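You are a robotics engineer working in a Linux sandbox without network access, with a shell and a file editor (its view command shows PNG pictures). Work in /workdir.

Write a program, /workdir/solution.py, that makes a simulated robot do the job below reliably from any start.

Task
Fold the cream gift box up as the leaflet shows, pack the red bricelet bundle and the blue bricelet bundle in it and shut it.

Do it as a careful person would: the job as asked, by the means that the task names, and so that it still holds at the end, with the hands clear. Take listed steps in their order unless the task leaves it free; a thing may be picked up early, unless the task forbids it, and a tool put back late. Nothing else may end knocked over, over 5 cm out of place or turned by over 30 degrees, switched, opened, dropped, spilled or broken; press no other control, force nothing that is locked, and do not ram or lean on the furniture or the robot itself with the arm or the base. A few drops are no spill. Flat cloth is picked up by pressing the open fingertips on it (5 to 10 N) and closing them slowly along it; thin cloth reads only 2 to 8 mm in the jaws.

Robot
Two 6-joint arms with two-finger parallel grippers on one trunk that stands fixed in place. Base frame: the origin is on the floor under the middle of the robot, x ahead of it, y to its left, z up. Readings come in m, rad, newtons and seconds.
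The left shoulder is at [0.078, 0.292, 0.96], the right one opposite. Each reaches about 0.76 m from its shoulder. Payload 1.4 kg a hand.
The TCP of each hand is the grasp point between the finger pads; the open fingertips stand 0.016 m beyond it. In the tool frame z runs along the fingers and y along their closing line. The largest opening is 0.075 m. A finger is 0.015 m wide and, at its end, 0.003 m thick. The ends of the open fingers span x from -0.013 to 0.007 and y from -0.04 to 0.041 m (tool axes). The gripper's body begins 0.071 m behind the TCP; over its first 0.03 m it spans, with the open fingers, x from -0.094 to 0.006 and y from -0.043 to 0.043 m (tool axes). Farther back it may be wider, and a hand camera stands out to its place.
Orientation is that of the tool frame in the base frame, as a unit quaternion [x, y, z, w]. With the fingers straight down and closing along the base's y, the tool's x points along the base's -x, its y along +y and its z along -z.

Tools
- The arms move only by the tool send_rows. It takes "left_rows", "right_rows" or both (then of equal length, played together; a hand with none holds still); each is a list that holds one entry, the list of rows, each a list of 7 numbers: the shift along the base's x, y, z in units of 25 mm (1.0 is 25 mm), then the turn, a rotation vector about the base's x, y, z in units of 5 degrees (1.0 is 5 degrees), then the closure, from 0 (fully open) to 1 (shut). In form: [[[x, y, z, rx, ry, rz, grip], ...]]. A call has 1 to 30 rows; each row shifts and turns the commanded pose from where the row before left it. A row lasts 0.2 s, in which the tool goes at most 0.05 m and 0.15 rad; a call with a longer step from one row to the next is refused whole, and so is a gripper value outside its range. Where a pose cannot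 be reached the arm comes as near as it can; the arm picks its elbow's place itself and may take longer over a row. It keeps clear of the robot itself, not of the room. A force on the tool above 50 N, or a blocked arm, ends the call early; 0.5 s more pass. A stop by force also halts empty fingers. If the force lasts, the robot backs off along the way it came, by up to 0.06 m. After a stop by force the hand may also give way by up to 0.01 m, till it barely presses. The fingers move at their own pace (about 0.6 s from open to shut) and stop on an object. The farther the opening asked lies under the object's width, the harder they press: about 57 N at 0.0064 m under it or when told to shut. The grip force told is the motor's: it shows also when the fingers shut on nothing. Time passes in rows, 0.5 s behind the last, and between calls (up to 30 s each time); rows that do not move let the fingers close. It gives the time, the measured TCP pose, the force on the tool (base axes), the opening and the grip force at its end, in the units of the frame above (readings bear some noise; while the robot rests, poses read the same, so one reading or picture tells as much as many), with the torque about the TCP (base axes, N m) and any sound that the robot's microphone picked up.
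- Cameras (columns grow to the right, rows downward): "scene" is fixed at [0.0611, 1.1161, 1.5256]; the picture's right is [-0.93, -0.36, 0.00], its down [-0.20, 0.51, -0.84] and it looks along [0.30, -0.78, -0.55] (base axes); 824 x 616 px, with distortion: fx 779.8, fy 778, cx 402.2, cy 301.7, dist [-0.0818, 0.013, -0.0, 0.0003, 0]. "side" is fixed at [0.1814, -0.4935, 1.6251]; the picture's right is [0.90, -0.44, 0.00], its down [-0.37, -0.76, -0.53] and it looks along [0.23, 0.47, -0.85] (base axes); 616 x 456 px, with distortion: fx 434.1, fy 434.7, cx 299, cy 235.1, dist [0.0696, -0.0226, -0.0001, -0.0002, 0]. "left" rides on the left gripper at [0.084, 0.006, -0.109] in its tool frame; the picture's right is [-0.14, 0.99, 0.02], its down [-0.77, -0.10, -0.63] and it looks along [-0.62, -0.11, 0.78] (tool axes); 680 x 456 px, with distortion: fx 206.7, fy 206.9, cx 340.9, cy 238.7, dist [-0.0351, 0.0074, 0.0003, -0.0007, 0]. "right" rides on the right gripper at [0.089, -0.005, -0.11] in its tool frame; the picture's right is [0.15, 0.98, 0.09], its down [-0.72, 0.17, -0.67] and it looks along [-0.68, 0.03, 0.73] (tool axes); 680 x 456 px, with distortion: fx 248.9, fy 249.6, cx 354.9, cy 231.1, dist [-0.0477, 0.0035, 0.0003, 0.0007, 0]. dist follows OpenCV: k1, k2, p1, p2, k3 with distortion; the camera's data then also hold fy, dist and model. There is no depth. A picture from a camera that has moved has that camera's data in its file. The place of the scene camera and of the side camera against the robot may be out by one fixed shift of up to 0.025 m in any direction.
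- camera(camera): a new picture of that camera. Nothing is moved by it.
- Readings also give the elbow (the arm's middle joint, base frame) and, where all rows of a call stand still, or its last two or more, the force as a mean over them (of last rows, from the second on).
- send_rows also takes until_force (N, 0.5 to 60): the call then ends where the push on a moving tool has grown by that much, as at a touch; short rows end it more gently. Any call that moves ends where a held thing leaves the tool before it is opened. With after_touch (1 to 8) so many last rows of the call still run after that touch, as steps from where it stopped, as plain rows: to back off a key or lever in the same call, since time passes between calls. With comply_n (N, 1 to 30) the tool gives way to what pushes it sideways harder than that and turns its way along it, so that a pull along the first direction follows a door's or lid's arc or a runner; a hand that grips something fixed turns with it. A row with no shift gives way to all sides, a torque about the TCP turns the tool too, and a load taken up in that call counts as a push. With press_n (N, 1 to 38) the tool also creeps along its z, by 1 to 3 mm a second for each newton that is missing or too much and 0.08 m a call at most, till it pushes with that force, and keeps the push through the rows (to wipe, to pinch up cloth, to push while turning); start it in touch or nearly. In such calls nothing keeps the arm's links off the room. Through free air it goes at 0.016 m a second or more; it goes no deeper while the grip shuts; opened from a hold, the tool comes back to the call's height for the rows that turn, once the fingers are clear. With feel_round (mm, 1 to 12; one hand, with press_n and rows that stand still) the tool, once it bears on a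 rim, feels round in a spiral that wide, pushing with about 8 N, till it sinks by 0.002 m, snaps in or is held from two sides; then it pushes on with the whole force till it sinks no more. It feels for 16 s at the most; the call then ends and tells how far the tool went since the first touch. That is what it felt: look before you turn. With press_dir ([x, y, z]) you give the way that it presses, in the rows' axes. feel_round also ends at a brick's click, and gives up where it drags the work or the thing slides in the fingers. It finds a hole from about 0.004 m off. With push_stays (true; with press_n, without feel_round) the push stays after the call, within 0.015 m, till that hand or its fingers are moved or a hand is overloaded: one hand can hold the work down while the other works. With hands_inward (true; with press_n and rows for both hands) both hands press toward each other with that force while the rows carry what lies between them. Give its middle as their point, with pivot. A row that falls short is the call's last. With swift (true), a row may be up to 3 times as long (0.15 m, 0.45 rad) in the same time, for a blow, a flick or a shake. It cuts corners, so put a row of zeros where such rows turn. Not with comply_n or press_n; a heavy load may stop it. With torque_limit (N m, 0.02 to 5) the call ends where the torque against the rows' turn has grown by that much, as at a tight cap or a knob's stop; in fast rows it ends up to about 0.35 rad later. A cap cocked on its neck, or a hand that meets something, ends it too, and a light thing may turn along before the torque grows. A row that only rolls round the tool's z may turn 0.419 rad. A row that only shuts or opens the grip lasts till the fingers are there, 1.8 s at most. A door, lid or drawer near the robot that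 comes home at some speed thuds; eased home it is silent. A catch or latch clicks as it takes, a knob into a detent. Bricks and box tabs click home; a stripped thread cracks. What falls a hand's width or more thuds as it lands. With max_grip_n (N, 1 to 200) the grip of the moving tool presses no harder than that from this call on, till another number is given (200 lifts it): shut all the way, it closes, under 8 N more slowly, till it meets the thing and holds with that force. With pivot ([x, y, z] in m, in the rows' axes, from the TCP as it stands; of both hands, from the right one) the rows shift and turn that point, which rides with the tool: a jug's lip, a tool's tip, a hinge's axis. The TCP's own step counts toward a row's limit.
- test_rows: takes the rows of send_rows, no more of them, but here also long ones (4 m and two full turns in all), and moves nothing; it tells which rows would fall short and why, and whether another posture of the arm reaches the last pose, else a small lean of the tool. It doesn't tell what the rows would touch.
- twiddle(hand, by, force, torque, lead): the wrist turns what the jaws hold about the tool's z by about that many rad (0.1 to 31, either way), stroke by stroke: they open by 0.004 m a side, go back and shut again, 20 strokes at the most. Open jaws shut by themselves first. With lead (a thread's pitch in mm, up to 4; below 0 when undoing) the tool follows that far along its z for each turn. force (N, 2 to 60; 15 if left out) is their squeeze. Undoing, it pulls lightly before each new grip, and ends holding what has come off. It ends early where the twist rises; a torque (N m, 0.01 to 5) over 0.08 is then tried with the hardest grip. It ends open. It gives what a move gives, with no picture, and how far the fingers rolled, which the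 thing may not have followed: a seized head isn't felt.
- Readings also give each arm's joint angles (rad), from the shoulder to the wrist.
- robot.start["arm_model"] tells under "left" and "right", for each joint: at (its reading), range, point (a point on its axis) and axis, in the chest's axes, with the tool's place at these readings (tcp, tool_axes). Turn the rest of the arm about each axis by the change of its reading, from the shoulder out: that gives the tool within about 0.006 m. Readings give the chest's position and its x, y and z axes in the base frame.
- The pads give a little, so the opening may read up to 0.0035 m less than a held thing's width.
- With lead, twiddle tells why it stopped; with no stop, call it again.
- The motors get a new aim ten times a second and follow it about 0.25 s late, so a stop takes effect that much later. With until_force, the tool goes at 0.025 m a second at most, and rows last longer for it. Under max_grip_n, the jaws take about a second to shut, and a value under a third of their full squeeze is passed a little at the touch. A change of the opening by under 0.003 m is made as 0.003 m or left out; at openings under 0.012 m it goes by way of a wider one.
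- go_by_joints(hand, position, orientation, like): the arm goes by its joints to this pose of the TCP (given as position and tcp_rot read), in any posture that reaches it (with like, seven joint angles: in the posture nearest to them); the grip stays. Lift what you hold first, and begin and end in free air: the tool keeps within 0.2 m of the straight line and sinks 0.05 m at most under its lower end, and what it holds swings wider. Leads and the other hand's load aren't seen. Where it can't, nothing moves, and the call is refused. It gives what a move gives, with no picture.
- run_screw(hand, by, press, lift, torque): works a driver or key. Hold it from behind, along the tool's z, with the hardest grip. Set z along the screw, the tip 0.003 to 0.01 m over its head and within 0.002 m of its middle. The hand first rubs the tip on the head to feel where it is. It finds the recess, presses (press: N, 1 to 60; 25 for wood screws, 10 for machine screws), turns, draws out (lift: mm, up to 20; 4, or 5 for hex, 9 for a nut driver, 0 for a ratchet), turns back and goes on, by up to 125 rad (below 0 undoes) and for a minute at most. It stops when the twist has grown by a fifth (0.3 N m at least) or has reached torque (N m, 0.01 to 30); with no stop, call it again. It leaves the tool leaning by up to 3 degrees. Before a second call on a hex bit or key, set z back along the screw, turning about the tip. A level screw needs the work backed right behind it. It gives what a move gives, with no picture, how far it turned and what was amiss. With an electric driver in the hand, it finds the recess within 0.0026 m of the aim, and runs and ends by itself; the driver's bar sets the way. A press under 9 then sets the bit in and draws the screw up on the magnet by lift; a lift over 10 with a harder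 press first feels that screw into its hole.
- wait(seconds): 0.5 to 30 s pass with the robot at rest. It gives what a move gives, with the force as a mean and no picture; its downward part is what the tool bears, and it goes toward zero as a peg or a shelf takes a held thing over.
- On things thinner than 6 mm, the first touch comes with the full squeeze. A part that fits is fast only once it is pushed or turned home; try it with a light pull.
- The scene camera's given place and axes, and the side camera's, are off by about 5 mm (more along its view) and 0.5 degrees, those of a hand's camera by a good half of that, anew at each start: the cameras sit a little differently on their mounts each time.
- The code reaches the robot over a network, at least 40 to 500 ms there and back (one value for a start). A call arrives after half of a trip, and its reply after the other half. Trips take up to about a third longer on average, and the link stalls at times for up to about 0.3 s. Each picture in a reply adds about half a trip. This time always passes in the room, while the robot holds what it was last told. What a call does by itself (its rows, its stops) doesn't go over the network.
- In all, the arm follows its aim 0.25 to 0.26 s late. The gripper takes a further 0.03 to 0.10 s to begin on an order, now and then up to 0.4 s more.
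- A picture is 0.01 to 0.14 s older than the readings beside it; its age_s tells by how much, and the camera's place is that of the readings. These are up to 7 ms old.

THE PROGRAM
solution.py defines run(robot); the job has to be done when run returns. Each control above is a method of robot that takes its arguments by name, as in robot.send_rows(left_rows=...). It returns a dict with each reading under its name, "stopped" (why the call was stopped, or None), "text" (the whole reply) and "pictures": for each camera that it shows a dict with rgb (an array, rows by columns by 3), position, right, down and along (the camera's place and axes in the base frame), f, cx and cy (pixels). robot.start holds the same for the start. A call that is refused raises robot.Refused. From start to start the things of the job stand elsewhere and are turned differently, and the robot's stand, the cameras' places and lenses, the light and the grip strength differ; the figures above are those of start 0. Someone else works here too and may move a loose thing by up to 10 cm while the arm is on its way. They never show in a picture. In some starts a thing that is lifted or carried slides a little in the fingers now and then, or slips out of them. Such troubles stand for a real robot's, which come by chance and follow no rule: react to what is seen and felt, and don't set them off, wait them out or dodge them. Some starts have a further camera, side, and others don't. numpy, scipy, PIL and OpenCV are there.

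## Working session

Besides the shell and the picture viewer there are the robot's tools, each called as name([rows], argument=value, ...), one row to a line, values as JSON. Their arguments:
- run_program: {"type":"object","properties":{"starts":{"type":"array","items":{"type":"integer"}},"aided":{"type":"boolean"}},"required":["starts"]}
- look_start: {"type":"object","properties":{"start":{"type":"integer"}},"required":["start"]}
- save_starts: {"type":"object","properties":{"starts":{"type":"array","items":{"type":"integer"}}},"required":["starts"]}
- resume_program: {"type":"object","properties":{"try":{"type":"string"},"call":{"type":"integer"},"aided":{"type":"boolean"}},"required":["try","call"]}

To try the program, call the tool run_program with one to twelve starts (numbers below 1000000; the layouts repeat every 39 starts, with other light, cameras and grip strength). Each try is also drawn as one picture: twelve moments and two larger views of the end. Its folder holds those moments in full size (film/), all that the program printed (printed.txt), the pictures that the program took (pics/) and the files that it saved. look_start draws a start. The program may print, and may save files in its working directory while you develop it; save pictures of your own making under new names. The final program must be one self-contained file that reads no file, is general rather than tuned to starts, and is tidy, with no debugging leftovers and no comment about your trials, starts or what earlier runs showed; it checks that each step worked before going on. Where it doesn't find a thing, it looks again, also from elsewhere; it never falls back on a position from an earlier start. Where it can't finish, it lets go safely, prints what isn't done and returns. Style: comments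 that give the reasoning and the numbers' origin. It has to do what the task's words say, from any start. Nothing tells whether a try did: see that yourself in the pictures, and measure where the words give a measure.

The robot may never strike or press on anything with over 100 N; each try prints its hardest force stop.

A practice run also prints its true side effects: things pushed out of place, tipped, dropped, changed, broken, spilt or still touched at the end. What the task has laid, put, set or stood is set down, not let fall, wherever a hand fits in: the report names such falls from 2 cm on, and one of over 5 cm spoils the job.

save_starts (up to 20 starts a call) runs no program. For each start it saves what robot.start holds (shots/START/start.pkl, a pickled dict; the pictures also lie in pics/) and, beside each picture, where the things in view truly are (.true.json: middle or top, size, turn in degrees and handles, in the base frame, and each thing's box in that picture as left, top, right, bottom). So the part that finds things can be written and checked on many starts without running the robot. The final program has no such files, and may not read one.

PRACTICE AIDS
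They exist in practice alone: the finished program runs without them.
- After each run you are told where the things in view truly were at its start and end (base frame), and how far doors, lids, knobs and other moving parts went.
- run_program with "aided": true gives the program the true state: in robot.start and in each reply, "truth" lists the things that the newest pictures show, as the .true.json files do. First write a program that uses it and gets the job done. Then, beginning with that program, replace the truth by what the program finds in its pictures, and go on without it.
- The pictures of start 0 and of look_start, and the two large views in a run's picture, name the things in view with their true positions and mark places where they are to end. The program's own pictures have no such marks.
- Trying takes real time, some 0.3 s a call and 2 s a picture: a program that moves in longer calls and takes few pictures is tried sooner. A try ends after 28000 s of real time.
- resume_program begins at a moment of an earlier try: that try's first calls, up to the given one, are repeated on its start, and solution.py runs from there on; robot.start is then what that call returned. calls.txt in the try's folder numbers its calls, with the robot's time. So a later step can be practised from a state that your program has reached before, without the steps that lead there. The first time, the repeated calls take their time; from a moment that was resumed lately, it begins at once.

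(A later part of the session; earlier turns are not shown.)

```bash
cd /workdir && cat src/a_head.py src/b_arm.py
```

```text
"""Fold the cream gift box, pack the two bricelet bundles in it and shut it."""
import re
from contextlib import suppress
from functools import partial
from itertools import product
from typing import NamedTuple

import cv2
import numpy as np
from scipy.spatial.transform import Rotation

AHEAD, LEFT, UP = np.eye(3)
NONE = np.zeros(3)


class Setback(Exception):
    """A step did not go as meant; it may be tried again after a new look."""


# --------------------------------------------------------------------------------------
# Geometry. Lengths are in metres, forces in newtons, angles in degrees unless noted.
# --------------------------------------------------------------------------------------

def sin(degrees):
    return np.sin(np.radians(degrees))


def cos(degrees):
    return np.cos(np.radians(degrees))


def norm(vectors):
    return np.linalg.norm(vectors, axis=-1)


def unit(vectors):
    return vectors / np.maximum(norm(vectors), 1e-12)[..., None]


def dot(a, b):
    return np.sum(a * b, axis=-1)


def level(vector):
    return vector * (1 - UP)


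def heading(vector):
    return np.degrees(np.arctan2(vector[1], vector[0]))


def wrapped(degrees, period=360):
    return (degrees + period / 2) % period - period / 2


def from_rotvec(radians):
    return Rotation.from_rotvec(radians).as_matrix()


def to_rotvec(matrix):
    return Rotation.from_matrix(matrix).as_rotvec()


def yawed(degrees):
    return from_rotvec(np.multiply.outer(np.radians(degrees), UP))


def tipped(lean):
    """The turn that leans the vertical along `lean`, by that vector's length in degrees."""
    return from_rotvec(np.radians(np.cross(UP, lean)))


def stance(camera, lean=NONE):
    """Tool axes with the fingers down, the camera on the side `camera`, the wrist leaning."""
    x = unit(level(camera))
    return tipped(lean) @ np.column_stack([x, np.cross(x, UP), -UP])


def span(first, last, step):
    """Even steps from first to last, both included, of at most `step`."""
    return np.linspace(first, last, int(np.ceil(abs(last - first) / step)) + 1)


def fit(residuals, guess, spread, noise, start=None, rounds=3):
    """Robust least squares, held to `guess` within `spread`; gives values and covariance."""
    values = np.array(guess if start is None else start, float)
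    spread = np.asarray(spread, float)
    for _ in range(rounds):
        misses = residuals(values)
        slopes = np.array([(residuals(values + nudge) - misses) / nudge.sum()
                           for nudge in np.diag(spread * 1e-3)])
        weighted = slopes / (noise**2 + misses**2 / 4)
        covariance = np.linalg.inv(weighted @ slopes.T + np.diag(spread**-2))
        values = values - covariance @ (weighted @ misses + (values - guess) / spread**2)
    return values, covariance


# --------------------------------------------------------------------------------------
# The arms
# --------------------------------------------------------------------------------------

# Sizes, joint ranges (rad) and the crook of the forearm (rad) are those of the arm model.
SHOULDER = np.array([0.06, 0.3, 0.96])
SHOULDER_PLATE = np.array([[-0.08, -0.45, 0.81], [0.18, 0.45, 0.91]])  # corners, 15 mm to spare
SHOULDER_LINK, UPPER_ARM, FOREARM, WRIST_LINK = 0.02, 0.264, 0.2522, 0.074
CROOK = 0.24
WRIST_TO_TCP = np.array([0.044, 0.0, 0.166])
CAMERA_ON_TOOL = np.array([0.09, 0.0, -0.115])
BODY_ON_TOOL = np.array([-0.04, 0.0, -0.08])
FINGERTIP = 0.016
WIDE = 0.075
GENTLE_STRIDE = 0.012  # a row this long changes a push by about 2 N
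# 0.02 rad inside the stops; the elbow stays 0.18 rad short of straight, where it is singular.
JOINT_MIN = np.array([-2.56, -1.515, CROOK + 0.18, -1.515, 0.055, -2.04])
JOINT_MAX = np.array([3.0, 2.04, 3.03, 1.515, 3.085, 2.04])
# Room that a pose should leave to these stops (rad), for pushes and for the arm's errors.
JOINT_ROOM = np.array([0.2, 0.2, 0.6, 0.3, 0.3, 0.25])
# Each joint is a spring (N m/rad) that trails its aim by its friction (rad), and its
# weight holds it a little to one side (rad). So a push is had by aiming beyond the place.
JOINT_SPRING = np.array([80.0, 80.0, 80.0, 10.0, 10.0, 10.0])
JOINT_FRICTION = np.array([0.005, 0.014, 0.012, 0.007, 0.007, 0.006])
JOINT_SAG = np.array([-0.001, 0.0, -0.007, 0.006, 0.0, -0.003])


class Arm:
    """Kinematics of one arm; `side` is +1 for the left one and -1 for the right one."""

    def __init__(self, side):
        self.shoulder = SHOULDER * [1, side, 1]
        self.sense = np.array([-side, 1, 1, 1, -side, -side])

    def joints(self, tcp, axes):
        """Joint angles (rad), elbow up, for one pose or a stack of poses."""
        x, z = axes[..., 0], axes[..., 2]
        wrist = tcp - axes @ WRIST_TO_TCP - self.shoulder
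        out = unit(level(wrist))
        pitch = np.arctan2(dot(z, out), z[..., 2]) % (2 * np.pi)
        far = norm(level(wrist)) - SHOULDER_LINK - WRIST_LINK * np.sin(pitch)
        high = wrist[..., 2] - WRIST_LINK * np.cos(pitch)
        cosine = (far**2 + high**2 - UPPER_ARM**2 - FOREARM**2) / (2 * UPPER_ARM * FOREARM)
        bend = np.arccos(np.clip(cosine, -1, 1))
        lift = np.arctan2(far, high) - np.arctan2(
            FOREARM * np.sin(bend), UPPER_ARM + FOREARM * np.cos(bend))
        unrolled = out * np.cos(pitch)[..., None] - UP * np.sin(pitch)[..., None]
        sense = self.sense[0]
        return np.stack([
            sense * np.arctan2(wrist[..., 1], wrist[..., 0]),
            lift,
            bend + CROOK,
            pitch - lift - bend - CROOK,
            np.pi / 2 - sense * np.arcsin(dot(z, np.cross(UP, out))),
            sense * np.arctan2(dot(np.cross(unrolled, x), z), dot(unrolled, x))], axis=-1)

    def chain(self, joints):
        """A point on each joint's axis, and the axis."""
        out = from_rotvec(UP * joints[0] * self.sense[0]) @ AHEAD
        across = np.cross(UP, out)
        pitch = joints[1:4].sum()
        upper, fore, wrist, unrolled = (
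            out * np.sin(angle) + UP * np.cos(angle)
            for angle in (joints[1], joints[1] + joints[2] - CROOK, pitch, pitch + np.pi / 2))
        along = wrist * np.sin(joints[4]) + across * np.cos(joints[4]) * self.sense[4]
        points = np.cumsum([self.shoulder, SHOULDER_LINK * out, UPPER_ARM * upper,
                            FOREARM * fore, WRIST_LINK * wrist, NONE], axis=0)
        return points, np.array([UP, across, across, across, unrolled, along]) * self.sense[:, None]

    def pose(self, joints):
        points, axes = self.chain(joints)
        z = axes[5] * self.sense[5]
        x = from_rotvec(axes[5] * joints[5]) @ axes[4] * self.sense[4]
        tool = np.column_stack([x, np.cross(z, x), z])
        return points[5] + tool @ WRIST_TO_TCP, tool

    def jacobian(self, joints, point):
        points, axes = self.chain(joints)
        return np.vstack([np.cross(axes, point - points).T, axes.T])


class To(NamedTuple):
    """A waypoint of a hand. What is left out stays as it is; To(rows=n) is a pause."""
    tip: np.ndarray = None      # place of the leading fingertip
    axes: np.ndarray = None     # tool axes
    jaws: float = None          # opening
    push: np.ndarray = None     # force that the tip is to exert
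    twist: float = None         # torque about the vertical, N m
    rows: int = 0               # rows of 0.2 s to take; 0 leaves it to the speed
    over: float = None          # go up to this height, across, and down, instead of straight
    finger: np.ndarray = None   # from now on the tip on this side leads; NONE: the middle


class Pose(NamedTuple):
    """What a hand is told, as the robot reckons it."""
    tcp: np.ndarray
    axes: np.ndarray
    jaws: float


class Hand:
    """One hand, steered by the true place of a fingertip and the force it is to exert."""

    def __init__(self, rig, name, side):
        self.rig, self.name, self.arm = rig, name, Arm(side)
        self.outward = LEFT * side
        self.flaws = np.zeros(12)   # errors of the joints' zeros, of the arm's place and turn
        self.mount = np.zeros(6)    # shift and turn of the camera on its bracket
        self.finger = 0             # the leading tip: -1 or +1 along the tool's y, 0 between
        self.jaws = self.opening
        self.sent = self.take_stock()  # the pose that the robot aims at

    def take_stock(self):
        """Mean the hand to be where it is, without any push. Gives that pose."""
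        self.tcp, self.axes = self.corrected(*self.reading())
        self.push, self.twist = NONE, 0.0
        self.joints, self.trailing = self.arm.joints(*self.reading()), np.zeros(6)
        return Pose(*self.reading(), self.jaws)

    def reading(self):
        reply = self.rig.reply
        return (np.array(reply[self.name + "_position"], float),
                Rotation.from_quat(reply[self.name + "_tcp_rot"]).as_matrix())

    def error(self, tcp, axes):
        error = self.arm.jacobian(self.arm.joints(tcp, axes), tcp) @ self.flaws[:6] + self.flaws[6:]
        return error[:3], from_rotvec(error[3:])

    def corrected(self, tcp, axes):
        shift, turn = self.error(tcp, axes)
        return tcp + shift, turn @ axes

    def uncorrected(self, tcp, axes):
        guess = tcp, axes
        for _ in range(2):
            shift, turn = self.error(*guess)
            guess = tcp - shift, turn.T @ axes
        return guess

    def lead(self, jaws):
        """The leading fingertip in the tool frame."""
        return np.array([0.0, self.finger * jaws / 2, FINGERTIP])

    @property
    def tip(self):
        """Where the leading fingertip has got to."""
        tcp, axes = self.corrected(*self.reading())
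        return tcp + axes @ self.lead(self.jaws)

    @property
    def aim(self):
        """Where the leading fingertip was last sent."""
        return self.tcp + self.axes @ self.lead(self.jaws)

    @property
    def opening(self):
        return self.rig.reply[self.name + "_gripper_width"]

    def command(self, tip, axes, jaws, push, twist):
        """The pose to ask of the robot so that the tip comes to this place with this push."""
        lead = self.lead(jaws)
        self.tcp, self.axes, self.jaws = tip - axes @ lead, axes, jaws
        self.push, self.twist = push, twist
        tcp, axes = self.uncorrected(self.tcp, axes)
        tip = tcp + axes @ lead
        # High up or far out, wrist or elbow near their stops: lean toward the shoulder instead.
        for _ in range(40):
            joints = self.arm.joints(tip - axes @ lead, axes)
            excess = max(joints[3] - JOINT_MAX[3] + 0.025, JOINT_MIN[2] + 0.08 - joints[2])
            if excess < 0.002:
                break
            axes = from_rotvec(-self.arm.chain(joints)[1][1] * min(0.4 * excess, 0.03)) @ axes
        # Friction changes sides within 0.012 rad of a joint's turning back.
        self.trailing = np.clip(self.trailing + (joints - self.joints) / 0.006, -1, 1)
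        self.joints = joints
        torques = self.arm.jacobian(joints, tip).T @ np.r_[push, UP * twist]
        aims = joints + JOINT_FRICTION * self.trailing + JOINT_SAG + torques / JOINT_SPRING
        return Pose(*self.arm.pose(np.clip(aims, JOINT_MIN, JOINT_MAX)), jaws)

    def track(self, way, speed):
        """The pose for each row along these waypoints."""
        poses = []
        for point in way:
            if point.finger is not None:
                axes = self.axes if point.axes is None else point.axes
                self.finger = np.sign(axes[:, 1] @ point.finger)
            if point.over is not None:
                poses += self.track(self.detour(point), speed)
                continue
            start = To(self.aim, self.axes, self.jaws, self.push, self.twist)
            goal = To(*(old if new is None else new for old, new in zip(start, point)))
            shift, turn = goal.tip - start.tip, to_rotvec(goal.axes @ start.axes.T)
            # A push grows by 2 N a row at most, so that the soft arm does not overshoot.
            rows = point.rows or int(np.ceil(max(
                1, norm(shift) / (0.2 * speed), norm(turn) / min(0.12, 2 * speed),
                norm(goal.push - start.push) / 2)))
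            for part in np.arange(1, rows + 1) / rows:
                blend = [old + (new - old) * part for old, new in zip(start[2:5], goal[2:5])]
                poses.append(self.command(start.tip + shift * part, from_rotvec(turn * part) @ start.axes, *blend))
        return poses

    def detour(self, goal):
        here = level(self.aim) + UP * max(goal.over, self.aim[2])
        there = level(goal.tip) + UP * max(goal.over, goal.tip[2])
        way = [To(here, push=NONE, twist=0.0)]
        # The shorter way round may lead through the wrist's stop: go by the middle of its range.
        if abs(self.arm.joints(there, goal.axes)[5] - self.joints[5]) > 2.2:
            middle = (here + there) / 2
            way.append(To(middle, stance(self.arm.shoulder - middle)))
        return way + [To(there, goal.axes, goal.jaws), To(goal.tip)]

    def move(self, *way, **options):
        self.rig.move({self: way}, **options)

    def strain(self, tips, axes):
        """For a stack of poses: 0 where the arm has room to spare, over 1 where it has none."""
        tcp = tips - axes[..., 2] * FINGERTIP
        middle = np.unravel_index(norm(level(tcp) - AHEAD * 0.35 - self.outward * 0.15).argmin(),
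                                  tcp.shape[:-1])
        axes = np.broadcast_to(axes, tcp.shape + (3,))
        shift, turn = self.error(tcp[middle], axes[middle])
        tcp, axes = tcp - shift, turn.T @ axes
        joints = self.arm.joints(tcp, axes)
        room = np.minimum(joints - JOINT_MIN, JOINT_MAX - joints)
        wrist, body, camera = (tcp + axes @ part for part in (-WRIST_TO_TCP, BODY_ON_TOOL, CAMERA_ON_TOOL))
        nearest = np.minimum(body[..., 0] - 0.055, camera[..., 0] - 0.02)
        cramped = np.maximum(0, 1 - (nearest - SHOULDER_PLATE[1, 0]) / 0.04)
        # Once the elbow is straight, only the wrist's distance tells how far out of reach it is.
        stretched = np.maximum(0, norm(level(wrist - self.arm.shoulder)) - 0.5) * (room[..., 2] < 0) / 0.03
        return np.sum(np.maximum(0, 1 - room / JOINT_ROOM)**2, axis=-1) + cramped**2 + stretched

    def balls(self):
        """Centres and radii of balls that cover the arm, to tell what it hides in a picture."""
        tcp, axes = self.corrected(*self.reading())
        links = self.arm.chain(self.arm.joints(tcp, axes))[0]
        half = self.opening / 2
        rods = [([0, s * (half + 0.002), 0.012], [-0.012, s * (half + 0.013), -0.05], 0.007, 0.02)
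                for s in (-1, 1)]                                               # fingers
        rods += [([-0.04, -0.03, -0.08], [-0.04, 0.03, -0.08], 0.042, 0.042),   # their slide
                 ([-0.044, 0, -0.09], [-0.044, 0, -0.2], 0.05, 0.05),           # motor and wrist
                 ([0, 0, -0.12], CAMERA_ON_TOOL, 0.014, 0.024)]                 # camera
        rods = [(tcp + axes @ a, tcp + axes @ b, *radii) for a, b, *radii in rods]
        rods += [(a, b, 0.06, 0.06) for a, b in zip(links[1:4], links[2:5])]
        return np.vstack([np.linspace(np.r_[a, ra], np.r_[b, rb], 8) for a, b, ra, rb in rods])


class Rig:
    """Both hands and the link to the robot."""

    def __init__(self, robot):
        self.robot, self.reply = robot, robot.start
        self.hands = [Hand(self, "left", 1), Hand(self, "right", -1)]
        self.fixed_cameras = {}  # true place and axes of those that have been gauged
        self.clicks = 0
        self.in_step = True      # whether the robot aims exactly where the hands think it does

    def move(self, ways, speed=0.1, **options):
        """Lead one hand or both, together, along their waypoints."""
        tracks = {hand: hand.track(way, speed) for hand, way in ways.items()}
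        self.play([{hand: track[min(row, len(track) - 1)] for hand, track in tracks.items()}
                   for row in range(max(map(len, tracks.values())))], **options)

    def deploy(self, goals):
        """Send each hand to a waypoint; the one that goes farther outward first, to make room."""
        for hand in sorted(goals, key=lambda hand: (hand.aim - goals[hand].tip) @ hand.outward):
            hand.move(goals[hand], speed=0.18)

    def play(self, goals, stride=0.048, patience=2, **options):
        """Send rows through these poses. A row is at most `stride` long, and three times that in rad."""
        while goals:
            rows, passed = {hand: [] for hand in goals[0]}, []
            while goals and len(passed) < 30:
                steps = {hand: (pose.tcp - hand.sent.tcp, to_rotvec(pose.axes @ hand.sent.axes.T))
                         for hand, pose in goals[0].items()}
                part = stride / max(stride, *(max(norm(shift), norm(turn) / 3) for shift, turn in steps.values()))
                for hand, (shift, turn) in steps.items():
                    hand.sent = Pose(hand.sent.tcp + part * shift, from_rotvec(part * turn) @ hand.sent.axes,
                                     goals[0][hand].jaws)
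                    rows[hand].append(np.r_[part * shift / 0.025, part * np.degrees(turn) / 5,
                                            np.clip(1 - hand.sent.jaws / WIDE, 0, 1)].tolist())
                passed.append({hand: hand.sent for hand in steps})
                goals = goals[1:] if part == 1 else goals
            before = {hand: hand.reading() for hand in self.hands}
            self.reply = self.robot.send_rows(**{hand.name + "_rows": [own] for hand, own in rows.items()}, **options)
            self.clicks += str(self.reply.get("heard")).count("click")
            trouble = self.reply["stopped"] or "".join(re.findall(r".*short by.*", self.reply["text"]))
            if not trouble:
                continue
            row = min(map(int, re.findall(r"row (\d+)", trouble)), default=len(passed))
            meant = {hand: passed[row - 1].get(hand, hand.sent) for hand in self.hands}
            self.in_step = False
            for hand in self.hands:
                # A stop puts both aims where the hands then are, and a hand that pressed springs back.
                stopped_at = before[hand] if norm(hand.push) > 17 else hand.reading()
                hand.sent = Pose(*stopped_at, hand.jaws) if self.reply["stopped"] else meant[hand]
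            # The robot may take a push that is meant for a blocked arm, and card that gives
            # way between the jaws for a dropped load. Then the move goes on.
            if not (patience and re.search("blocked|left the tool", trouble)
                    and any(norm(hand.push) > 3 for hand in rows)):
                raise Setback(trouble)
            patience -= 1
            NOTE("fix", "resume")
            self.play([meant], GENTLE_STRIDE, patience)
            goals = passed[row:] + goals

    def relax(self):
        """Take off all pushes where the tips have got to."""
        self.play([{hand: hand.take_stock() for hand in self.hands}], GENTLE_STRIDE)

    def free_hands(self, height):
        """Let go and rise. The jaws open fully first, since springy card would cling to them."""
        for _ in range(3):
            with suppress(Setback, self.robot.Refused):
                self.relax()
                self.move({hand: [To(jaws=WIDE if hand.opening > 0.001 else 0.0, rows=5, finger=NONE), To(rows=3),
                                  To(level(hand.tcp) + UP * max(height, hand.aim[2]), rows=12)]
                           for hand in self.hands}, max_grip_n=200)
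                return self.regain_step()

    def regain_step(self):
        """In free air: make sure of the robot's aims again. A move by joints sets them anew."""
        for hand in self.hands:
            if not self.in_step or norm(hand.tip - hand.aim) > 0.008:
                NOTE("fix", "step", norm(hand.tip - hand.aim) * 1000)
                tcp, axes = hand.reading()
                self.reply = self.robot.go_by_joints(
                    hand=hand.name, position=(tcp + hand.outward * 0.02).tolist(),
                    orientation=Rotation.from_matrix(axes).as_quat().tolist(),
                    like=self.reply[hand.name + "_joint angles"])
                hand.sent = hand.take_stock()
        self.in_step = True
```

```bash
cd /workdir && cat src/c_box.py src/f_bench.py
```

```text
# --------------------------------------------------------------------------------------
# The box
# --------------------------------------------------------------------------------------

NEAR, FAR = -1, 1
CARD = 0.003    # thickness of the card
RIM = 0.0068    # the strip between the front wall and the inner wall


class Panel(NamedTuple):
    parent: object
    hinge: np.ndarray      # a point on its crease, in the flat blank
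    out: np.ndarray        # from the crease into the panel
    corners: np.ndarray


class Pattern:
    """The die cut of the blank for a width, depth and height.

    Box frame: the origin is under the middle of the floor, y points to the lid, x along the
    front wall. The allowances, in mm, are read off rectified pictures of the flat blank.
    """

    def __init__(self, width, depth, height):
        self.size = np.array([width, depth, height])
        w, d, h = self.size * [500, 500, 1000]
        ear = d - 3.2
        front_ear, back_ear = -ear - 0.72 * w, ear + h + 6
        rim, inner = -d - h, -d - h - RIM * 1000
        end = inner - h + 2
        lid, flap, wing = d + h, 3 * d + h - 10, w - 4.4
        wing_edge = wing + h - 8.5
        wall_cut = [(w + h, -ear), (w + h, ear)]
        front_ear_cut = [(w + 4, front_ear), (w + h - 13, front_ear),
                         (w + h - 2, front_ear + 20), (w + h - 2, -ear)]
        back_ear_cut = [(w + h - 2, ear), (w + h - 2, back_ear - 20),
                        (w + h - 13, back_ear), (w + 4, back_ear)]
        inner_cut = [(w - 4.5, end), (w - 2, inner)]
        wing_cut = [(wing, lid), ((wing + wing_edge) / 2, lid + 17), (wing_edge, lid + h),
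                    (wing_edge, flap - 21), (wing, flap - 7)]
        flap_cut = [(wing - 3, flap), (wing - 16, flap + h - 9)]
        tab_cut = [(0.34 * w, end), (0.35 * w, end - 3), (0.75 * w, end - 3), (0.76 * w, end)]

        def metres(points):
            return np.c_[np.array(points) / 1000, np.full(len(points), CARD / 2)]

        def whole(half):
            return metres(half + [(-x, y) for x, y in half[::-1]])

        def across(parent, y, half):
            return Panel(parent, metres([(0, y)])[0], LEFT * np.sign(y), whole(half))

        self.outline = whole(tab_cut + inner_cut + [(w - 2, rim), (w + 4, rim)] + front_ear_cut
                             + wall_cut + back_ear_cut + wing_cut + [(wing, flap)] + flap_cut)
        self.panels = {
            "floor": Panel(None, NONE, LEFT, whole([(w, -d), (w, d)])),
            "front": across("floor", -d, [(w - 2, rim), (w - 2, -d)]),
            "rim": across("front", rim, [(w - 2, inner), (w - 2, rim)]),
            "inner": across("rim", inner, inner_cut),
            "back": across("floor", d, [(w - 2, d), (w - 2, lid)]),
            "lid": across("back", lid, [(wing, lid), (wing, flap)]),
            "flap": across("lid", flap, flap_cut)}
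        for side in (NEAR, FAR):
            flip = np.array([side, 1, 1])
            for name, parent, hinge, out, corners in (
                    ("wall", "floor", (w, 0), AHEAD, [(w, -ear)] + wall_cut + [(w, ear)]),
                    ("front ear", ("wall", side), (w, -ear), -LEFT, [(w + 4, -ear)] + front_ear_cut),
                    ("back ear", ("wall", side), (w, ear), LEFT, back_ear_cut + [(w + 4, ear)]),
                    ("wing", "lid", (wing, lid), AHEAD, wing_cut)):
                self.panels[name, side] = Panel(
                    parent, metres([hinge])[0] * flip, out * flip, (metres(corners) * flip)[::side])


def edge_stations(corners, step=0.006):
    """Weights that give evenly spread points on a polygon's longer sides, and their directions."""
    points, directions = [], []
    ends = np.eye(len(corners))
    for first, second in zip(ends, np.roll(ends, -1, axis=0)):
        length = norm((second - first) @ corners)
        count = int(length / step) - 1
        for part in np.arange(1, count + 1) / (count + 1) if count > 0 else ():
            points.append(first + (second - first) * part)
            directions.append((second - first) / length)
    return np.array(points), np.array(directions)


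class Box:
    """Where the box lies, and how far each crease is folded.

    The blank is symmetric, so x may always point away from the robot: with the lid to the
    robot's right (`way` is -1) the box frame is the mirror image of the one with it to the left.
    """

    def __init__(self, pattern, centre, yaw):
        self.pattern, self.centre = pattern, centre
        self.width, self.depth, self.height = pattern.size
        self.way = 1 if cos(yaw) > 0 else -1
        self.yaw = wrapped(yaw, 180)
        self.folds = dict.fromkeys(pattern.panels, 0.0)
        self.stations = {name: [weights @ panel.corners for weights in edge_stations(panel.corners, 0.008)]
                         for name, panel in pattern.panels.items()}

    def axes_at(self, yaw):
        return yawed(yaw) * [1, self.way, 1]

    @property
    def axes(self):
        return self.axes_at(self.yaw)

    def to_base(self, points):
        return points @ self.axes.T + self.centre

    def from_base(self, points):
        return (points - self.centre) @ self.axes

    def frames(self, folds):
        """Turn and shift of each panel from the flat; any fold may be an array of angles."""
        frames = {None: (np.eye(3)[None], NONE[None, None])}
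        for name, panel in self.pattern.panels.items():
            turn, shift = frames[panel.parent]
            own = tipped(np.outer(folds[name], panel.out)) @ turn
            frames[name] = own, shift + panel.hinge[None] @ (turn - own)
        del frames[None]
        return frames

    def edges(self, frames):
        """Points on all edges and creases, and their directions, in the box frame."""
        count = max(len(turn) for turn, _ in frames.values())
        stack = np.zeros((count, 1, 1))
        points = [stack + self.stations[name][0] @ turn + shift for name, (turn, shift) in frames.items()]
        directions = [stack + self.stations[name][1] @ turn for name, (turn, _) in frames.items()]
        return np.hstack(points), np.hstack(directions)

    def footprint(self):
        """Points on the table under the box's edges, in the box frame."""
        return level(self.edges(self.frames(self.folds))[0][0, ::2])

    def in_sight(self, frames, points, eye):
        """Which of these points no panel hides from the eye."""
        seen = np.ones(points.shape[:-1], bool)
        for name, (turn, shift) in frames.items():
            corners = self.pattern.panels[name].corners
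            flat, flat_eye = ((place - shift) @ turn.swapaxes(1, 2) - UP * CARD / 2
                              for place in (points, eye))
            behind = flat[..., 2] * np.sign(flat_eye[..., 2]) < -0.8 * CARD
            flat, ray = flat[behind], (flat_eye - flat)[behind]
            crossing = flat - ray * flat[:, 2:] / ray[:, 2:]
            inward = np.cross(UP, np.roll(corners, -1, axis=0) - corners)
            seen[behind] &= np.any(crossing @ inward.T < dot(corners, inward), axis=1)
        return seen


class BoxHand:
    """A hand, led in the frame of the box."""

    def __init__(self, hand, box):
        self.hand, self.box = hand, box

    @property
    def tip(self):
        return self.box.from_base(self.hand.tip)

    @property
    def aim(self):
        return self.box.from_base(self.hand.aim)

    def to_base(self, point):
        box = self.box
        converters = dict(tip=box.to_base, axes=lambda axes: box.axes @ axes * [1, box.way, 1],
                          push=box.axes.dot, finger=box.axes.dot, twist=lambda twist: twist * box.way,
                          over=lambda height: height + box.centre[2])
        return point._replace(**{field: convert(getattr(point, field))
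                                 for field, convert in converters.items() if getattr(point, field) is not None})

    def move(self, *way, **options):
        self.hand.move(*map(self.to_base, way), **options)


# --------------------------------------------------------------------------------------
# Looking, and moving things about on the table
# --------------------------------------------------------------------------------------

# Poses for pictures, for the left hand and mirrored for the right one: fingertip (x, y, z),
# heading of the camera's side, lean (x, y). The first set, at the height where the hands
# begin, takes in the whole table. The second, with z over the table, spreads over the places
# and leans of the work, so that each joint's error shows.
SURVEY_POSES = [((0.33, 0.48, 0.95), 255, (0, 0)), ((0.42, 0.42, 0.95), 180, (-22, 0)),
                ((0.38, 0.14, 0.95), 180, (-20, 5)), ((0.30, 0.12, 0.95), 90, (0, 5)),
                ((0.30, 0.36, 0.95), 135, (0, 0))]
GAUGE_POSES = [((0.45, 0.28, 0.12), 100, (0, 10)), ((0.44, 0.16, 0.10), 180, (-5, 35)),
               ((0.42, 0.02, 0.10), 90, (-5, 25)), ((0.29, -0.02, 0.12), 90, (0, 15)),
               ((0.35, -0.08, 0.10), 180, (-10, 35)), ((0.38, 0.04, 0.16), 170, (-28, 0)),
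               ((0.40, 0.13, 0.14), 235, (-8, -5)), ((0.33, 0.08, 0.14), 55, (0, 0)),
               ((0.32, 0.20, 0.11), 170, (-12, 0))]
COLOURS = ("red", "blue")
TRAY, LID = 0, 1  # the hand at the tray's end of the blank, and the one at the lid's end
HIGH = 0.085      # a fingertip this far over the table passes over all walls


class Bench:
    """The robot at its table, with what it knows of the box and the bundles."""

    def __init__(self, robot):
        self.rig = Rig(robot)
        self.box = self.table = None
        self.hands = []      # the tray's and the lid's hand, in the frame of the box
        self.bundles = {}    # those that still lie on the table

    def stand_back(self, but=None):
        self.rig.deploy({hand: To(AHEAD * 0.3 + hand.outward * 0.42 + UP * 0.95, stance(-AHEAD), WIDE,
                                  over=0.95, finger=NONE) for hand in self.rig.hands if hand is not but})

    def tour(self, poses, height=0.0):
        """A picture of each hand's camera from each of these poses."""
        views = []
        for hand in self.rig.hands:
            mirror = AHEAD + hand.outward + UP
            for tip, camera, lean in poses:
                axes = stance(yawed(camera) @ AHEAD * mirror, np.r_[lean, 0] * mirror)
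                hand.move(To(tip * mirror + UP * height, axes, over=0), To(rows=1), speed=0.2)
                views.append(View(self.rig, hand.name))
            self.stand_back()
        return views

    def survey(self):
        """Find the blank; from its outline, its size, the table's height and the arms' errors."""
        rig = self.rig
        self.stand_back()
        fixed = [View(rig, name) for name in ("scene", "side") if name in rig.robot.start["pictures"]]
        views = self.tour(SURVEY_POSES)
        found = find_blank(fixed + views)
        if not found:
            raise Setback("the blank is not to be seen")
        pattern, centre, yaw = found
        views += self.tour(GAUGE_POSES, centre[2])
        for _ in range(2):
            sightings, pattern = sight_blank(views, pattern, centre, yaw)
            if any(sum(s.view.hand is hand for s in sightings) < 7 for hand in rig.hands):
                raise Setback("too few pictures show the blank at one place")
            centre, yaw, scale, scatter = calibrate(rig.hands, sightings, centre, yaw)
            pattern = Pattern(*pattern.size * scale)
        if scatter > 0.005:
            raise Setback("the pictures disagree on the blank's place")
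        for sighting in sight_blank(fixed, pattern, centre, yaw, resize=False)[0]:
            rig.fixed_cameras[sighting.view.name] = sighting.camera(centre, yaw)
        for view in views:
            view.place()
        self.box = Box(pattern, centre, yaw)
        self.hands = [BoxHand(hand, self.box) for hand in rig.hands[::-self.box.way]]
        places = [spot_bundle(views, colour, centre[2], self.in_reach()) for colour in COLOURS]
        self.table = Table(views, self.box, places)
        self.bundles = {colour: self.look_at_bundle(colour, place) for colour, place in zip(COLOURS, places)}

    def in_reach(self):
        return np.any([norm(level(MAP - hand.arm.shoulder)) < 0.72 for hand in self.rig.hands], axis=0)

    def nearer_hand(self, place):
        return min(self.rig.hands, key=lambda hand: norm(place - hand.arm.shoulder))

    def box_views(self, height=0.13):
        """Pictures of the box from two sides, which between them fix every panel's angle."""
        box = self.box
        goals = {}
        for own, y, camera in zip(self.hands, (-0.09, 0.2), (0.4, 4)):
            hand = own.hand
            tip = box.to_base(LEFT * y) + UP * height
            # Each hand keeps to where it has room, however the box lies.
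            sideways = np.clip(tip @ hand.outward, box.to_base(LEFT * 0.055) @ hand.outward + 0.13, 0.45)
            tip = AHEAD * np.clip(tip[0], 0.33, 0.47) + hand.outward * sideways + UP * tip[2]
            axes = stance(hand.outward * camera - AHEAD, hand.outward * 8 - AHEAD * 5)
            goals[hand] = To(tip, axes, WIDE, over=tip[2], finger=NONE)
        self.rig.deploy(goals)
        self.rig.move({hand: [To(rows=1)] for hand in goals})
        self.rig.regain_step()
        return [View(self.rig, name) for name in ("left", "right", *self.rig.fixed_cameras)]

    def look(self, *creases):
        """Find the box again, and with it the angles of these creases (name: angles to try)."""
        box = self.box
        for height, reach, swing in ((0.13, 0.03, 8), (0.19, 0.14, 40)):
            tracker = Tracker(box, self.box_views(height))
            tracker.shift(reach, swing, 0.005)
            for step in (0.002, 0.0007):
                tracker.shift(3 * step, np.degrees(3 * step / 0.2), step)
                for choices in creases:
                    tracker.bend(choices)
            if tracker.quality() > 0.2:
                return tracker.views
        raise Setback("the box is not where, or not as, it should be")

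    def look_at_bundle(self, colour, place):
        """The bundle as a hand sees it from above; if it is gone, it is sought on the whole table."""
        for attempt in range(3):
            if attempt:
                self.stand_back()
                place = spot_bundle(self.tour(SURVEY_POSES), colour, self.table.height,
                                    self.in_reach() & (self.table.inside > 0))
            hand = self.nearer_hand(place)
            home = level(hand.arm.shoulder - place)
            # The fingertips stay beyond the bundle, out of the camera's way to it.
            lean = unit(home) * np.interp(norm(home), [0.35, 0.62], [0, 38])
            axes = stance(yawed(25 * attempt * (-1)**attempt) @ home, lean)
            hand.move(To(place - axes @ [0.02, 0, 0.17], axes, WIDE, over=place[2] + 0.13, finger=NONE),
                      To(rows=1), speed=0.2)
            bundle = see_bundle(View(self.rig, hand.name), colour, place)
            if bundle:
                return bundle
        raise Setback(f"the {colour} bundle is not to be seen")
```

```bash
cd /workdir && cat src/d_see.py
```

```text
# --------------------------------------------------------------------------------------
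# Pictures
# --------------------------------------------------------------------------------------

CELL = 0.004
# The part of the room that the arms reach, as a map with rows along x and columns along y.
MAP = np.stack(np.meshgrid(np.arange(0.04, 0.9, CELL), np.arange(-0.8, 0.8, CELL), [0.0],
                           indexing="ij"), axis=-1)[:, :, 0]


def map_cells(points):
    """Rows and columns of the map for these points."""
    cells = np.rint((points[..., :2] - MAP[0, 0, :2]) / CELL).astype(int)
    return tuple(np.moveaxis(np.clip(cells, 0, np.array(MAP.shape[:2]) - 1), -1, 0))


def sample(image, pixels):
    """The image's values at these pixel positions; 0 outside it."""
    grid = pixels.reshape(len(pixels), -1, 2).astype(np.float32)
    values = cv2.remap(image, grid, None, cv2.INTER_LINEAR)
    return values.reshape(pixels.shape[:-1] + image.shape[2:])


class View:
    """A picture, freed of distortion, with the place of its camera."""

    def __init__(self, rig, name):
        self.name = name
        reply = rig.robot.camera(camera=name)
        rig.reply = {**rig.reply, **reply}
        picture = reply["pictures"][name]
        self.focus = np.array([picture["f"], picture.get("fy", picture["f"])])
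        self.middle = np.array([picture["cx"], picture["cy"]])
        lens = np.vstack([np.c_[np.diag(self.focus), self.middle], UP])
        distortion = np.array(picture.get("dist", np.zeros(5)), float)
        rgb = np.ascontiguousarray(picture["rgb"], np.uint8)
        self.rgb = cv2.undistort(rgb, lens, distortion)
        # On a log scale a step between two things is the same in any light.
        self.log = np.log(self.rgb + np.float32(12))
        self.origin = np.array(picture["position"], float)
        self.axes = Rotation.from_matrix(
            np.column_stack([picture[key] for key in ("right", "down", "along")])).as_matrix()
        self.hand = next((hand for hand in rig.hands if hand.name == name), None)
        if self.hand:
            tcp, axes = self.reading = self.hand.reading()
            self.on_tool = (self.origin - tcp) @ axes, axes.T @ self.axes
            self.place()
        elif name in rig.fixed_cameras:
            self.origin, self.axes = rig.fixed_cameras[name]
        self.clear = self.clear_of(np.vstack([hand.balls() for hand in rig.hands]))
        self.clear *= cv2.undistort(np.ones_like(self.clear), lens, distortion)

    def place(self):
        """Put a hand's camera where it truly was, by what is known of the arm's errors."""
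        tcp, axes = self.hand.corrected(*self.reading)
        self.origin = tcp + axes @ (self.on_tool[0] + self.hand.mount[:3])
        self.axes = axes @ from_rotvec(self.hand.mount[3:]) @ self.on_tool[1]

    def clear_of(self, balls):
        """1 for each pixel that looks past all the balls and the shoulder plate, else 0."""
        rows, columns = self.rgb.shape[:2]
        pixels = np.stack(np.meshgrid(np.arange(1.5, columns, 4), np.arange(1.5, rows, 4)), -1)
        offsets, radii = balls[:, :3] - self.origin, balls[:, 3]
        outside = norm(offsets) > radii + 0.025  # not the camera's own housing
        grazing = np.sqrt(norm(offsets[outside])**2 - radii[outside]**2)
        rays = self.rays(pixels)
        clear = np.all(rays @ offsets[outside].T < grazing, axis=-1)
        enter, leave = np.sort((SHOULDER_PLATE[:, None, None] - self.origin) / (rays + 1e-12), axis=0)
        clear &= np.maximum(enter.max(axis=-1), 0) > leave.min(axis=-1)
        return cv2.resize(clear.astype(np.float32), (columns, rows))

    def rays(self, pixels):
        slopes = (pixels - self.middle) / self.focus
        return unit(slopes @ self.axes[:, :2].T + self.axes[:, 2])

    def project(self, points):
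        local = (points - self.origin) @ self.axes
        return local[..., :2] / np.maximum(local[..., 2:], 1e-3) * self.focus + self.middle

    def shows(self, pixels):
        return sample(self.clear, pixels) > 0.99

    def from_above(self, height):
        """The picture laid on the map at this height, and the cells that it shows."""
        pixels = self.project(MAP + UP * height)
        return sample(self.log, pixels), self.shows(pixels)

    def crossings(self, points, directions):
        """Pixels of points on edges, and the unit steps in the picture across these edges."""
        pixels = self.project(points)
        along = unit(self.project(points + directions * 0.001) - pixels)
        return pixels, along[..., ::-1] * [-1, 1]

    def edge_field(self, blur):
        """For each pixel, how clear an edge runs there (0 to 1), at twice the angle of its step.

        Doubling the angle makes light-to-dark and dark-to-light alike: the shade on a wall
        may be either.
        """
        along_x, along_y = (cv2.Sobel(self.log, cv2.CV_32F, *order, scale=1 / 8)
                            for order in ((1, 0), (0, 1)))
        xx, yy, xy = (cv2.GaussianBlur(dot(a, b), (0, 0), 0.7)
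                      for a, b in ((along_x, along_x), (along_y, along_y), (along_x, along_y)))
        # Grain and wood figure make steps of some 2 % a pixel, edges of 10 % and more.
        field = np.dstack([xx - yy, 2 * xy]) / (xx + yy + 0.08**2)[..., None]
        return cv2.GaussianBlur(field, (0, 0), blur)

    def edge_evidence(self, field, points, directions):
        """How well the picture bears out an edge at each point, and whether it shows the point."""
        pixels, across = self.crossings(points, directions)
        x, y = across[..., 0], across[..., 1]
        shown = self.shows(pixels)
        return dot(sample(field, pixels), np.stack([x * x - y * y, 2 * x * y], -1)) * shown, shown


def slopes_of(image, shown, blur):
    """Steps per cell along x and y in a map, of the shown cells only."""
    inner = cv2.erode(shown.astype(np.uint8), np.ones((3, 3)))
    return [cv2.GaussianBlur((slope.T * inner.T).T, (0, 0), blur)
            for slope in np.gradient(image, axis=(0, 1))]


def blank_scores(view, pattern, height, yaws):
    """For each yaw and map cell: how much of the outline has a step from light to dark on it."""
    image, shown = view.from_above(height)
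    along_x, along_y = slopes_of(image[..., 1], shown, 2.0)
    # Every clear step counts alike, whatever its strength. By Gauss's theorem the sum of the
    # steps round the outline is the sum of their divergence inside it.
    strength = np.hypot(along_x, along_y) + 0.04
    sinks = -np.gradient(along_x / strength, axis=0) - np.gradient(along_y / strength, axis=1)
    reach = int(norm(pattern.outline).max() / CELL) + 2
    girth = norm(pattern.outline - np.roll(pattern.outline, 1, axis=0)).sum() / CELL
    scores = []
    for yaw in yaws:
        shape = np.zeros((2 * reach + 1,) * 2, np.float32)
        corners = (pattern.outline @ yawed(yaw).T)[:, 1::-1] / CELL + reach
        cv2.fillPoly(shape, [np.rint(corners).astype(np.int32)], 1 / girth)
        scores.append(cv2.filter2D(sinks, -1, shape, borderType=cv2.BORDER_CONSTANT))
    return np.array(scores)


def search_blank(views, pattern, height, yaws, slack=0.0, around=None):
    """Place and yaw at which the flat blank best fits these views.

    The views may disagree by `slack`; with `around`, only 6 cm round that place is searched.
    """
    total = 0
    blot = np.ones((2 * int(slack / CELL) + 1,) * 2, np.uint8)
    for view in views:
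        scores = blank_scores(view, pattern, height, yaws)
        total = total + 0.1 * scores + 0.9 * np.array([cv2.dilate(score, blot) for score in scores])
    if around is not None:
        total = total * (norm(MAP - level(around)) < 0.06)
    index, *cell = np.unravel_index(total.argmax(), total.shape)
    return MAP[tuple(cell)] + UP * height, yaws[index]


def nearest_steps(view, points, directions, reach):
    """Along the outline: the strongest step from light to dark within `reach` pixels."""
    pixels, across = view.crossings(points, directions)
    offsets = np.arange(-reach - 2, reach + 2.1, 0.5)
    lines = pixels[:, None] + offsets[:, None] * across[:, None]
    green = sample(view.rgb[..., 1].astype(np.float32), lines)
    shown = view.shows(lines)
    drops = (green[:, :-4] - green[:, 4:]) * (shown[:, :-4] & shown[:, 4:])
    offsets = offsets[2:-2]
    best = 1 + (drops * np.exp(-0.5 * (offsets / reach)**2))[:, 1:-1].argmax(axis=1)
    before, peak, after = (drops[np.arange(len(best)), best + shift] for shift in (-1, 0, 1))
    vertex = np.clip((before - after) / np.minimum(before - 2 * peak + after, -1e-6), -2, 2)
    found = (peak > 0.08 * green[np.arange(len(best)), best]) & (before > 0) & (after > 0)
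    return found, pixels + (offsets[best] + vertex / 4)[:, None] * across, across


class Sighting:
    """How the flat blank lies before one camera, from its outline in that one picture."""

    SPREAD = [0.03] * 3 + [0.06] * 3  # m and rad: how far off an arm's readings may be

    def __init__(self, view, centre, yaw):
        self.view, self.origin, self.axes = view, view.origin, view.axes
        self.centre, self.turn = centre, yawed(yaw)
        self.nudge = np.zeros(6)

    def posed(self, points, nudge):
        return points @ (from_rotvec(nudge[3:]) @ self.turn).T + self.centre + nudge[:3]

    def misses(self, points, nudge):
        pixels = self.view.project(self.posed(points[self.found], nudge))
        return dot(pixels - self.steps[self.found], self.across[self.found])

    def settle(self, points, directions, reaches):
        for reach in reaches:
            posed = self.posed(points, self.nudge)
            self.found, self.steps, self.across = nearest_steps(
                self.view, posed, self.posed(points + directions, self.nudge) - posed, reach)
            self.nudge, self.covariance = fit(lambda nudge: self.misses(points, nudge), np.zeros(6),
                                              self.SPREAD, reach / 5, start=self.nudge)
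        hits = np.sum(np.abs(self.misses(points, self.nudge)) < 1.5)
        shown = self.view.shows(self.view.project(self.posed(points, self.nudge))).sum()
        self.quality = hits / max(shown, 0.5 * len(points))

    def own_size(self, stations, size):
        """Depth and height that suit this picture best; the width sets the scale."""
        def misses(values):
            return self.misses(stations @ Pattern(size[0], *values[6:]).outline, values[:6])
        start = np.r_[self.nudge, size[1:]]
        return np.r_[size[0], fit(misses, start, self.SPREAD + [0.01, 0.005], 1.0)[0][6:]]

    def camera(self, centre, yaw):
        """Place and axes that the camera must have if the blank truly lies so."""
        place, turn = self.in_camera()
        axes = yawed(yaw) @ turn.T
        return centre - axes @ place, axes

    def in_camera(self):
        return ((self.centre + self.nudge[:3] - self.origin) @ self.axes,
                self.axes.T @ from_rotvec(self.nudge[3:]) @ self.turn)


def sight_blank(views, pattern, centre, yaw, resize=True):
    """Sightings of the blank in the views that show it well, and the proportions they agree on."""
    sightings = [Sighting(view, *search_blank([view], pattern, centre[2], yaw + span(-8, 8, 4),
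                                              around=centre)) for view in views]
    stations, directions = edge_stations(pattern.outline)
    for reaches in ((20, 14, 8), (12, 8, 5), (8, 5, 3), (3,)):
        for sighting in sightings:
            sighting.settle(stations @ pattern.outline, directions @ pattern.outline, reaches)
        if resize and len(reaches) > 1:
            best = sorted(sightings, key=lambda s: s.quality)[len(sightings) // 2:]
            pattern = Pattern(*np.median([s.own_size(stations, pattern.size) for s in best], axis=0))
    return [sighting for sighting in sightings if sighting.quality > 0.65], pattern


def find_blank(views):
    """Rough place, yaw and pattern of the flat blank, or None if fewer than three views agree."""
    # An ordinary table's height and a box for 0.12 m biscuits only start the fits off.
    height, size = 0.74, np.array([0.165, 0.175, 0.05])
    rough = search_blank(views, Pattern(*size), height, np.arange(0, 360, 5), slack=0.016)[1]
    best, found = 0, None
    # The blank looks much the same from either end, so both ways round are fitted closely.
    for wider, deeper, turn in product((0.95, 1.05), (0.95, 1.05), (0, 180)):
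        pattern = Pattern(*size * [wider, deeper, 1])
        centre, yaw = search_blank(views, pattern, height, rough + turn + span(-5, 5, 5), slack=0.016)
        sightings, pattern = sight_blank(views, pattern, centre, yaw)
        quality = sum(sighting.quality for sighting in sightings)
        if len(sightings) >= 3 and quality > best:
            best, found = quality, (pattern, centre, yaw)
    return found


def calibrate(hands, sightings, centre, yaw):
    """Fit the arms' errors so that all sightings put the blank at one place on a level table.

    Gives that place, the yaw, the blank's true scale and how far the sightings still scatter.
    """
    # The task's figures: arms off by degrees and millimetres, cameras by 3 mm and 0.3 degrees.
    spread = [0.04] * 6 + [0.015] * 3 + [0.01] * 3 + [0.003] * 3 + [0.005] * 3
    spread = np.r_[0.05, 0.05, 0.05, 10, 0.1, spread, spread]
    # What this model of an arm cannot explain: 1.5 mm and 0.3 degrees.
    floor = np.diag([0.0015] * 3 + [0.005] * 3)**2
    weights = [np.linalg.cholesky(np.linalg.inv(s.covariance + floor)).T for s in sightings]

    def disagreements(values):
        for hand, own in zip(hands, values[5:].reshape(2, -1)):
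            hand.flaws, hand.mount = own[:12], own[12:]
        rows = []
        for sighting in sightings:
            view = sighting.view
            view.place()
            place, turn = sighting.in_camera()
            rows.append(np.r_[view.origin + view.axes @ place * values[4] - values[:3],
                              to_rotvec(view.axes @ turn @ yawed(-values[3]))])
        return np.array(rows)

    values, _ = fit(lambda values: np.einsum("nij,nj->ni", weights, disagreements(values)).ravel(),
                    np.r_[centre, yaw, 1, np.zeros(36)], spread, 1.0, rounds=12)
    return values[:3], values[3], values[4], np.median(norm(disagreements(values)[:, :3]))


class Tracker:
    """Fits the model of the partly folded box to the edges in a few pictures."""

    def __init__(self, box, views):
        self.box, self.views = box, views
        self.sharp = [view.edge_field(1.2) for view in views]
        self.soft = [view.edge_field(3.0) for view in views]

    def shift(self, reach, swing, step):
        """Move the model to the best place within `reach` and the best yaw within `swing`."""
        box = self.box
        frames = box.frames(box.folds)
        points, directions = box.edges(frames)
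        seen = [box.in_sight(frames, points, box.from_base(view.origin)) for view in self.views]
        fields, every = (self.soft, 3) if step > 0.003 else (self.sharp, 1)
        # Turning about the middle of the edges, which lie up to 0.2 m from it.
        middle = level(points[0].mean(axis=0))
        places = box.to_base(middle) + np.array(list(product(*[span(-reach, reach, step)] * 2, [0])))
        yaws = box.yaw + span(-swing, swing, np.degrees(step / 0.2))
        scores = np.array([sum(
            view.edge_evidence(field, places[:, None] + (points[own][::every] - middle) @ axes.T,
                               directions[own][::every] @ axes.T)[0].sum(axis=1)
            for view, field, own in zip(self.views, fields, seen)) for axes in box.axes_at(yaws)])
        yaw, place = np.unravel_index(scores.argmax(), scores.shape)
        box.yaw = yaws[yaw]
        box.centre = places[place] - box.axes @ middle

    def evidence(self, folds):
        """Summed evidence, and number of edge points in sight, for each set of folds."""
        box = self.box
        frames = box.frames({**box.folds, **folds})
        points, directions = box.edges(frames)
        total = count = 0
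        for view, field in zip(self.views, self.sharp):
            evidence, shown = view.edge_evidence(field, box.to_base(points), directions @ box.axes.T)
            seen = shown & box.in_sight(frames, points, box.from_base(view.origin))
            total, count = total + (evidence * seen).sum(axis=1), count + seen.sum(axis=1)
        return total, count

    def bend(self, choices):
        """Set these creases to the best combination of the angles offered for them."""
        grids = np.meshgrid(*choices.values())
        folds = {name: grid.ravel() for name, grid in zip(choices, grids)}
        total, count = self.evidence(folds)
        # An edge that ought to show but does not counts against; a hidden one says nothing.
        best = np.argmax(total - 0.12 * count)
        self.box.folds.update({name: angles[best] for name, angles in folds.items()})

    def quality(self):
        total, count = self.evidence({})
        return total[0] / max(count[0], 200)
```

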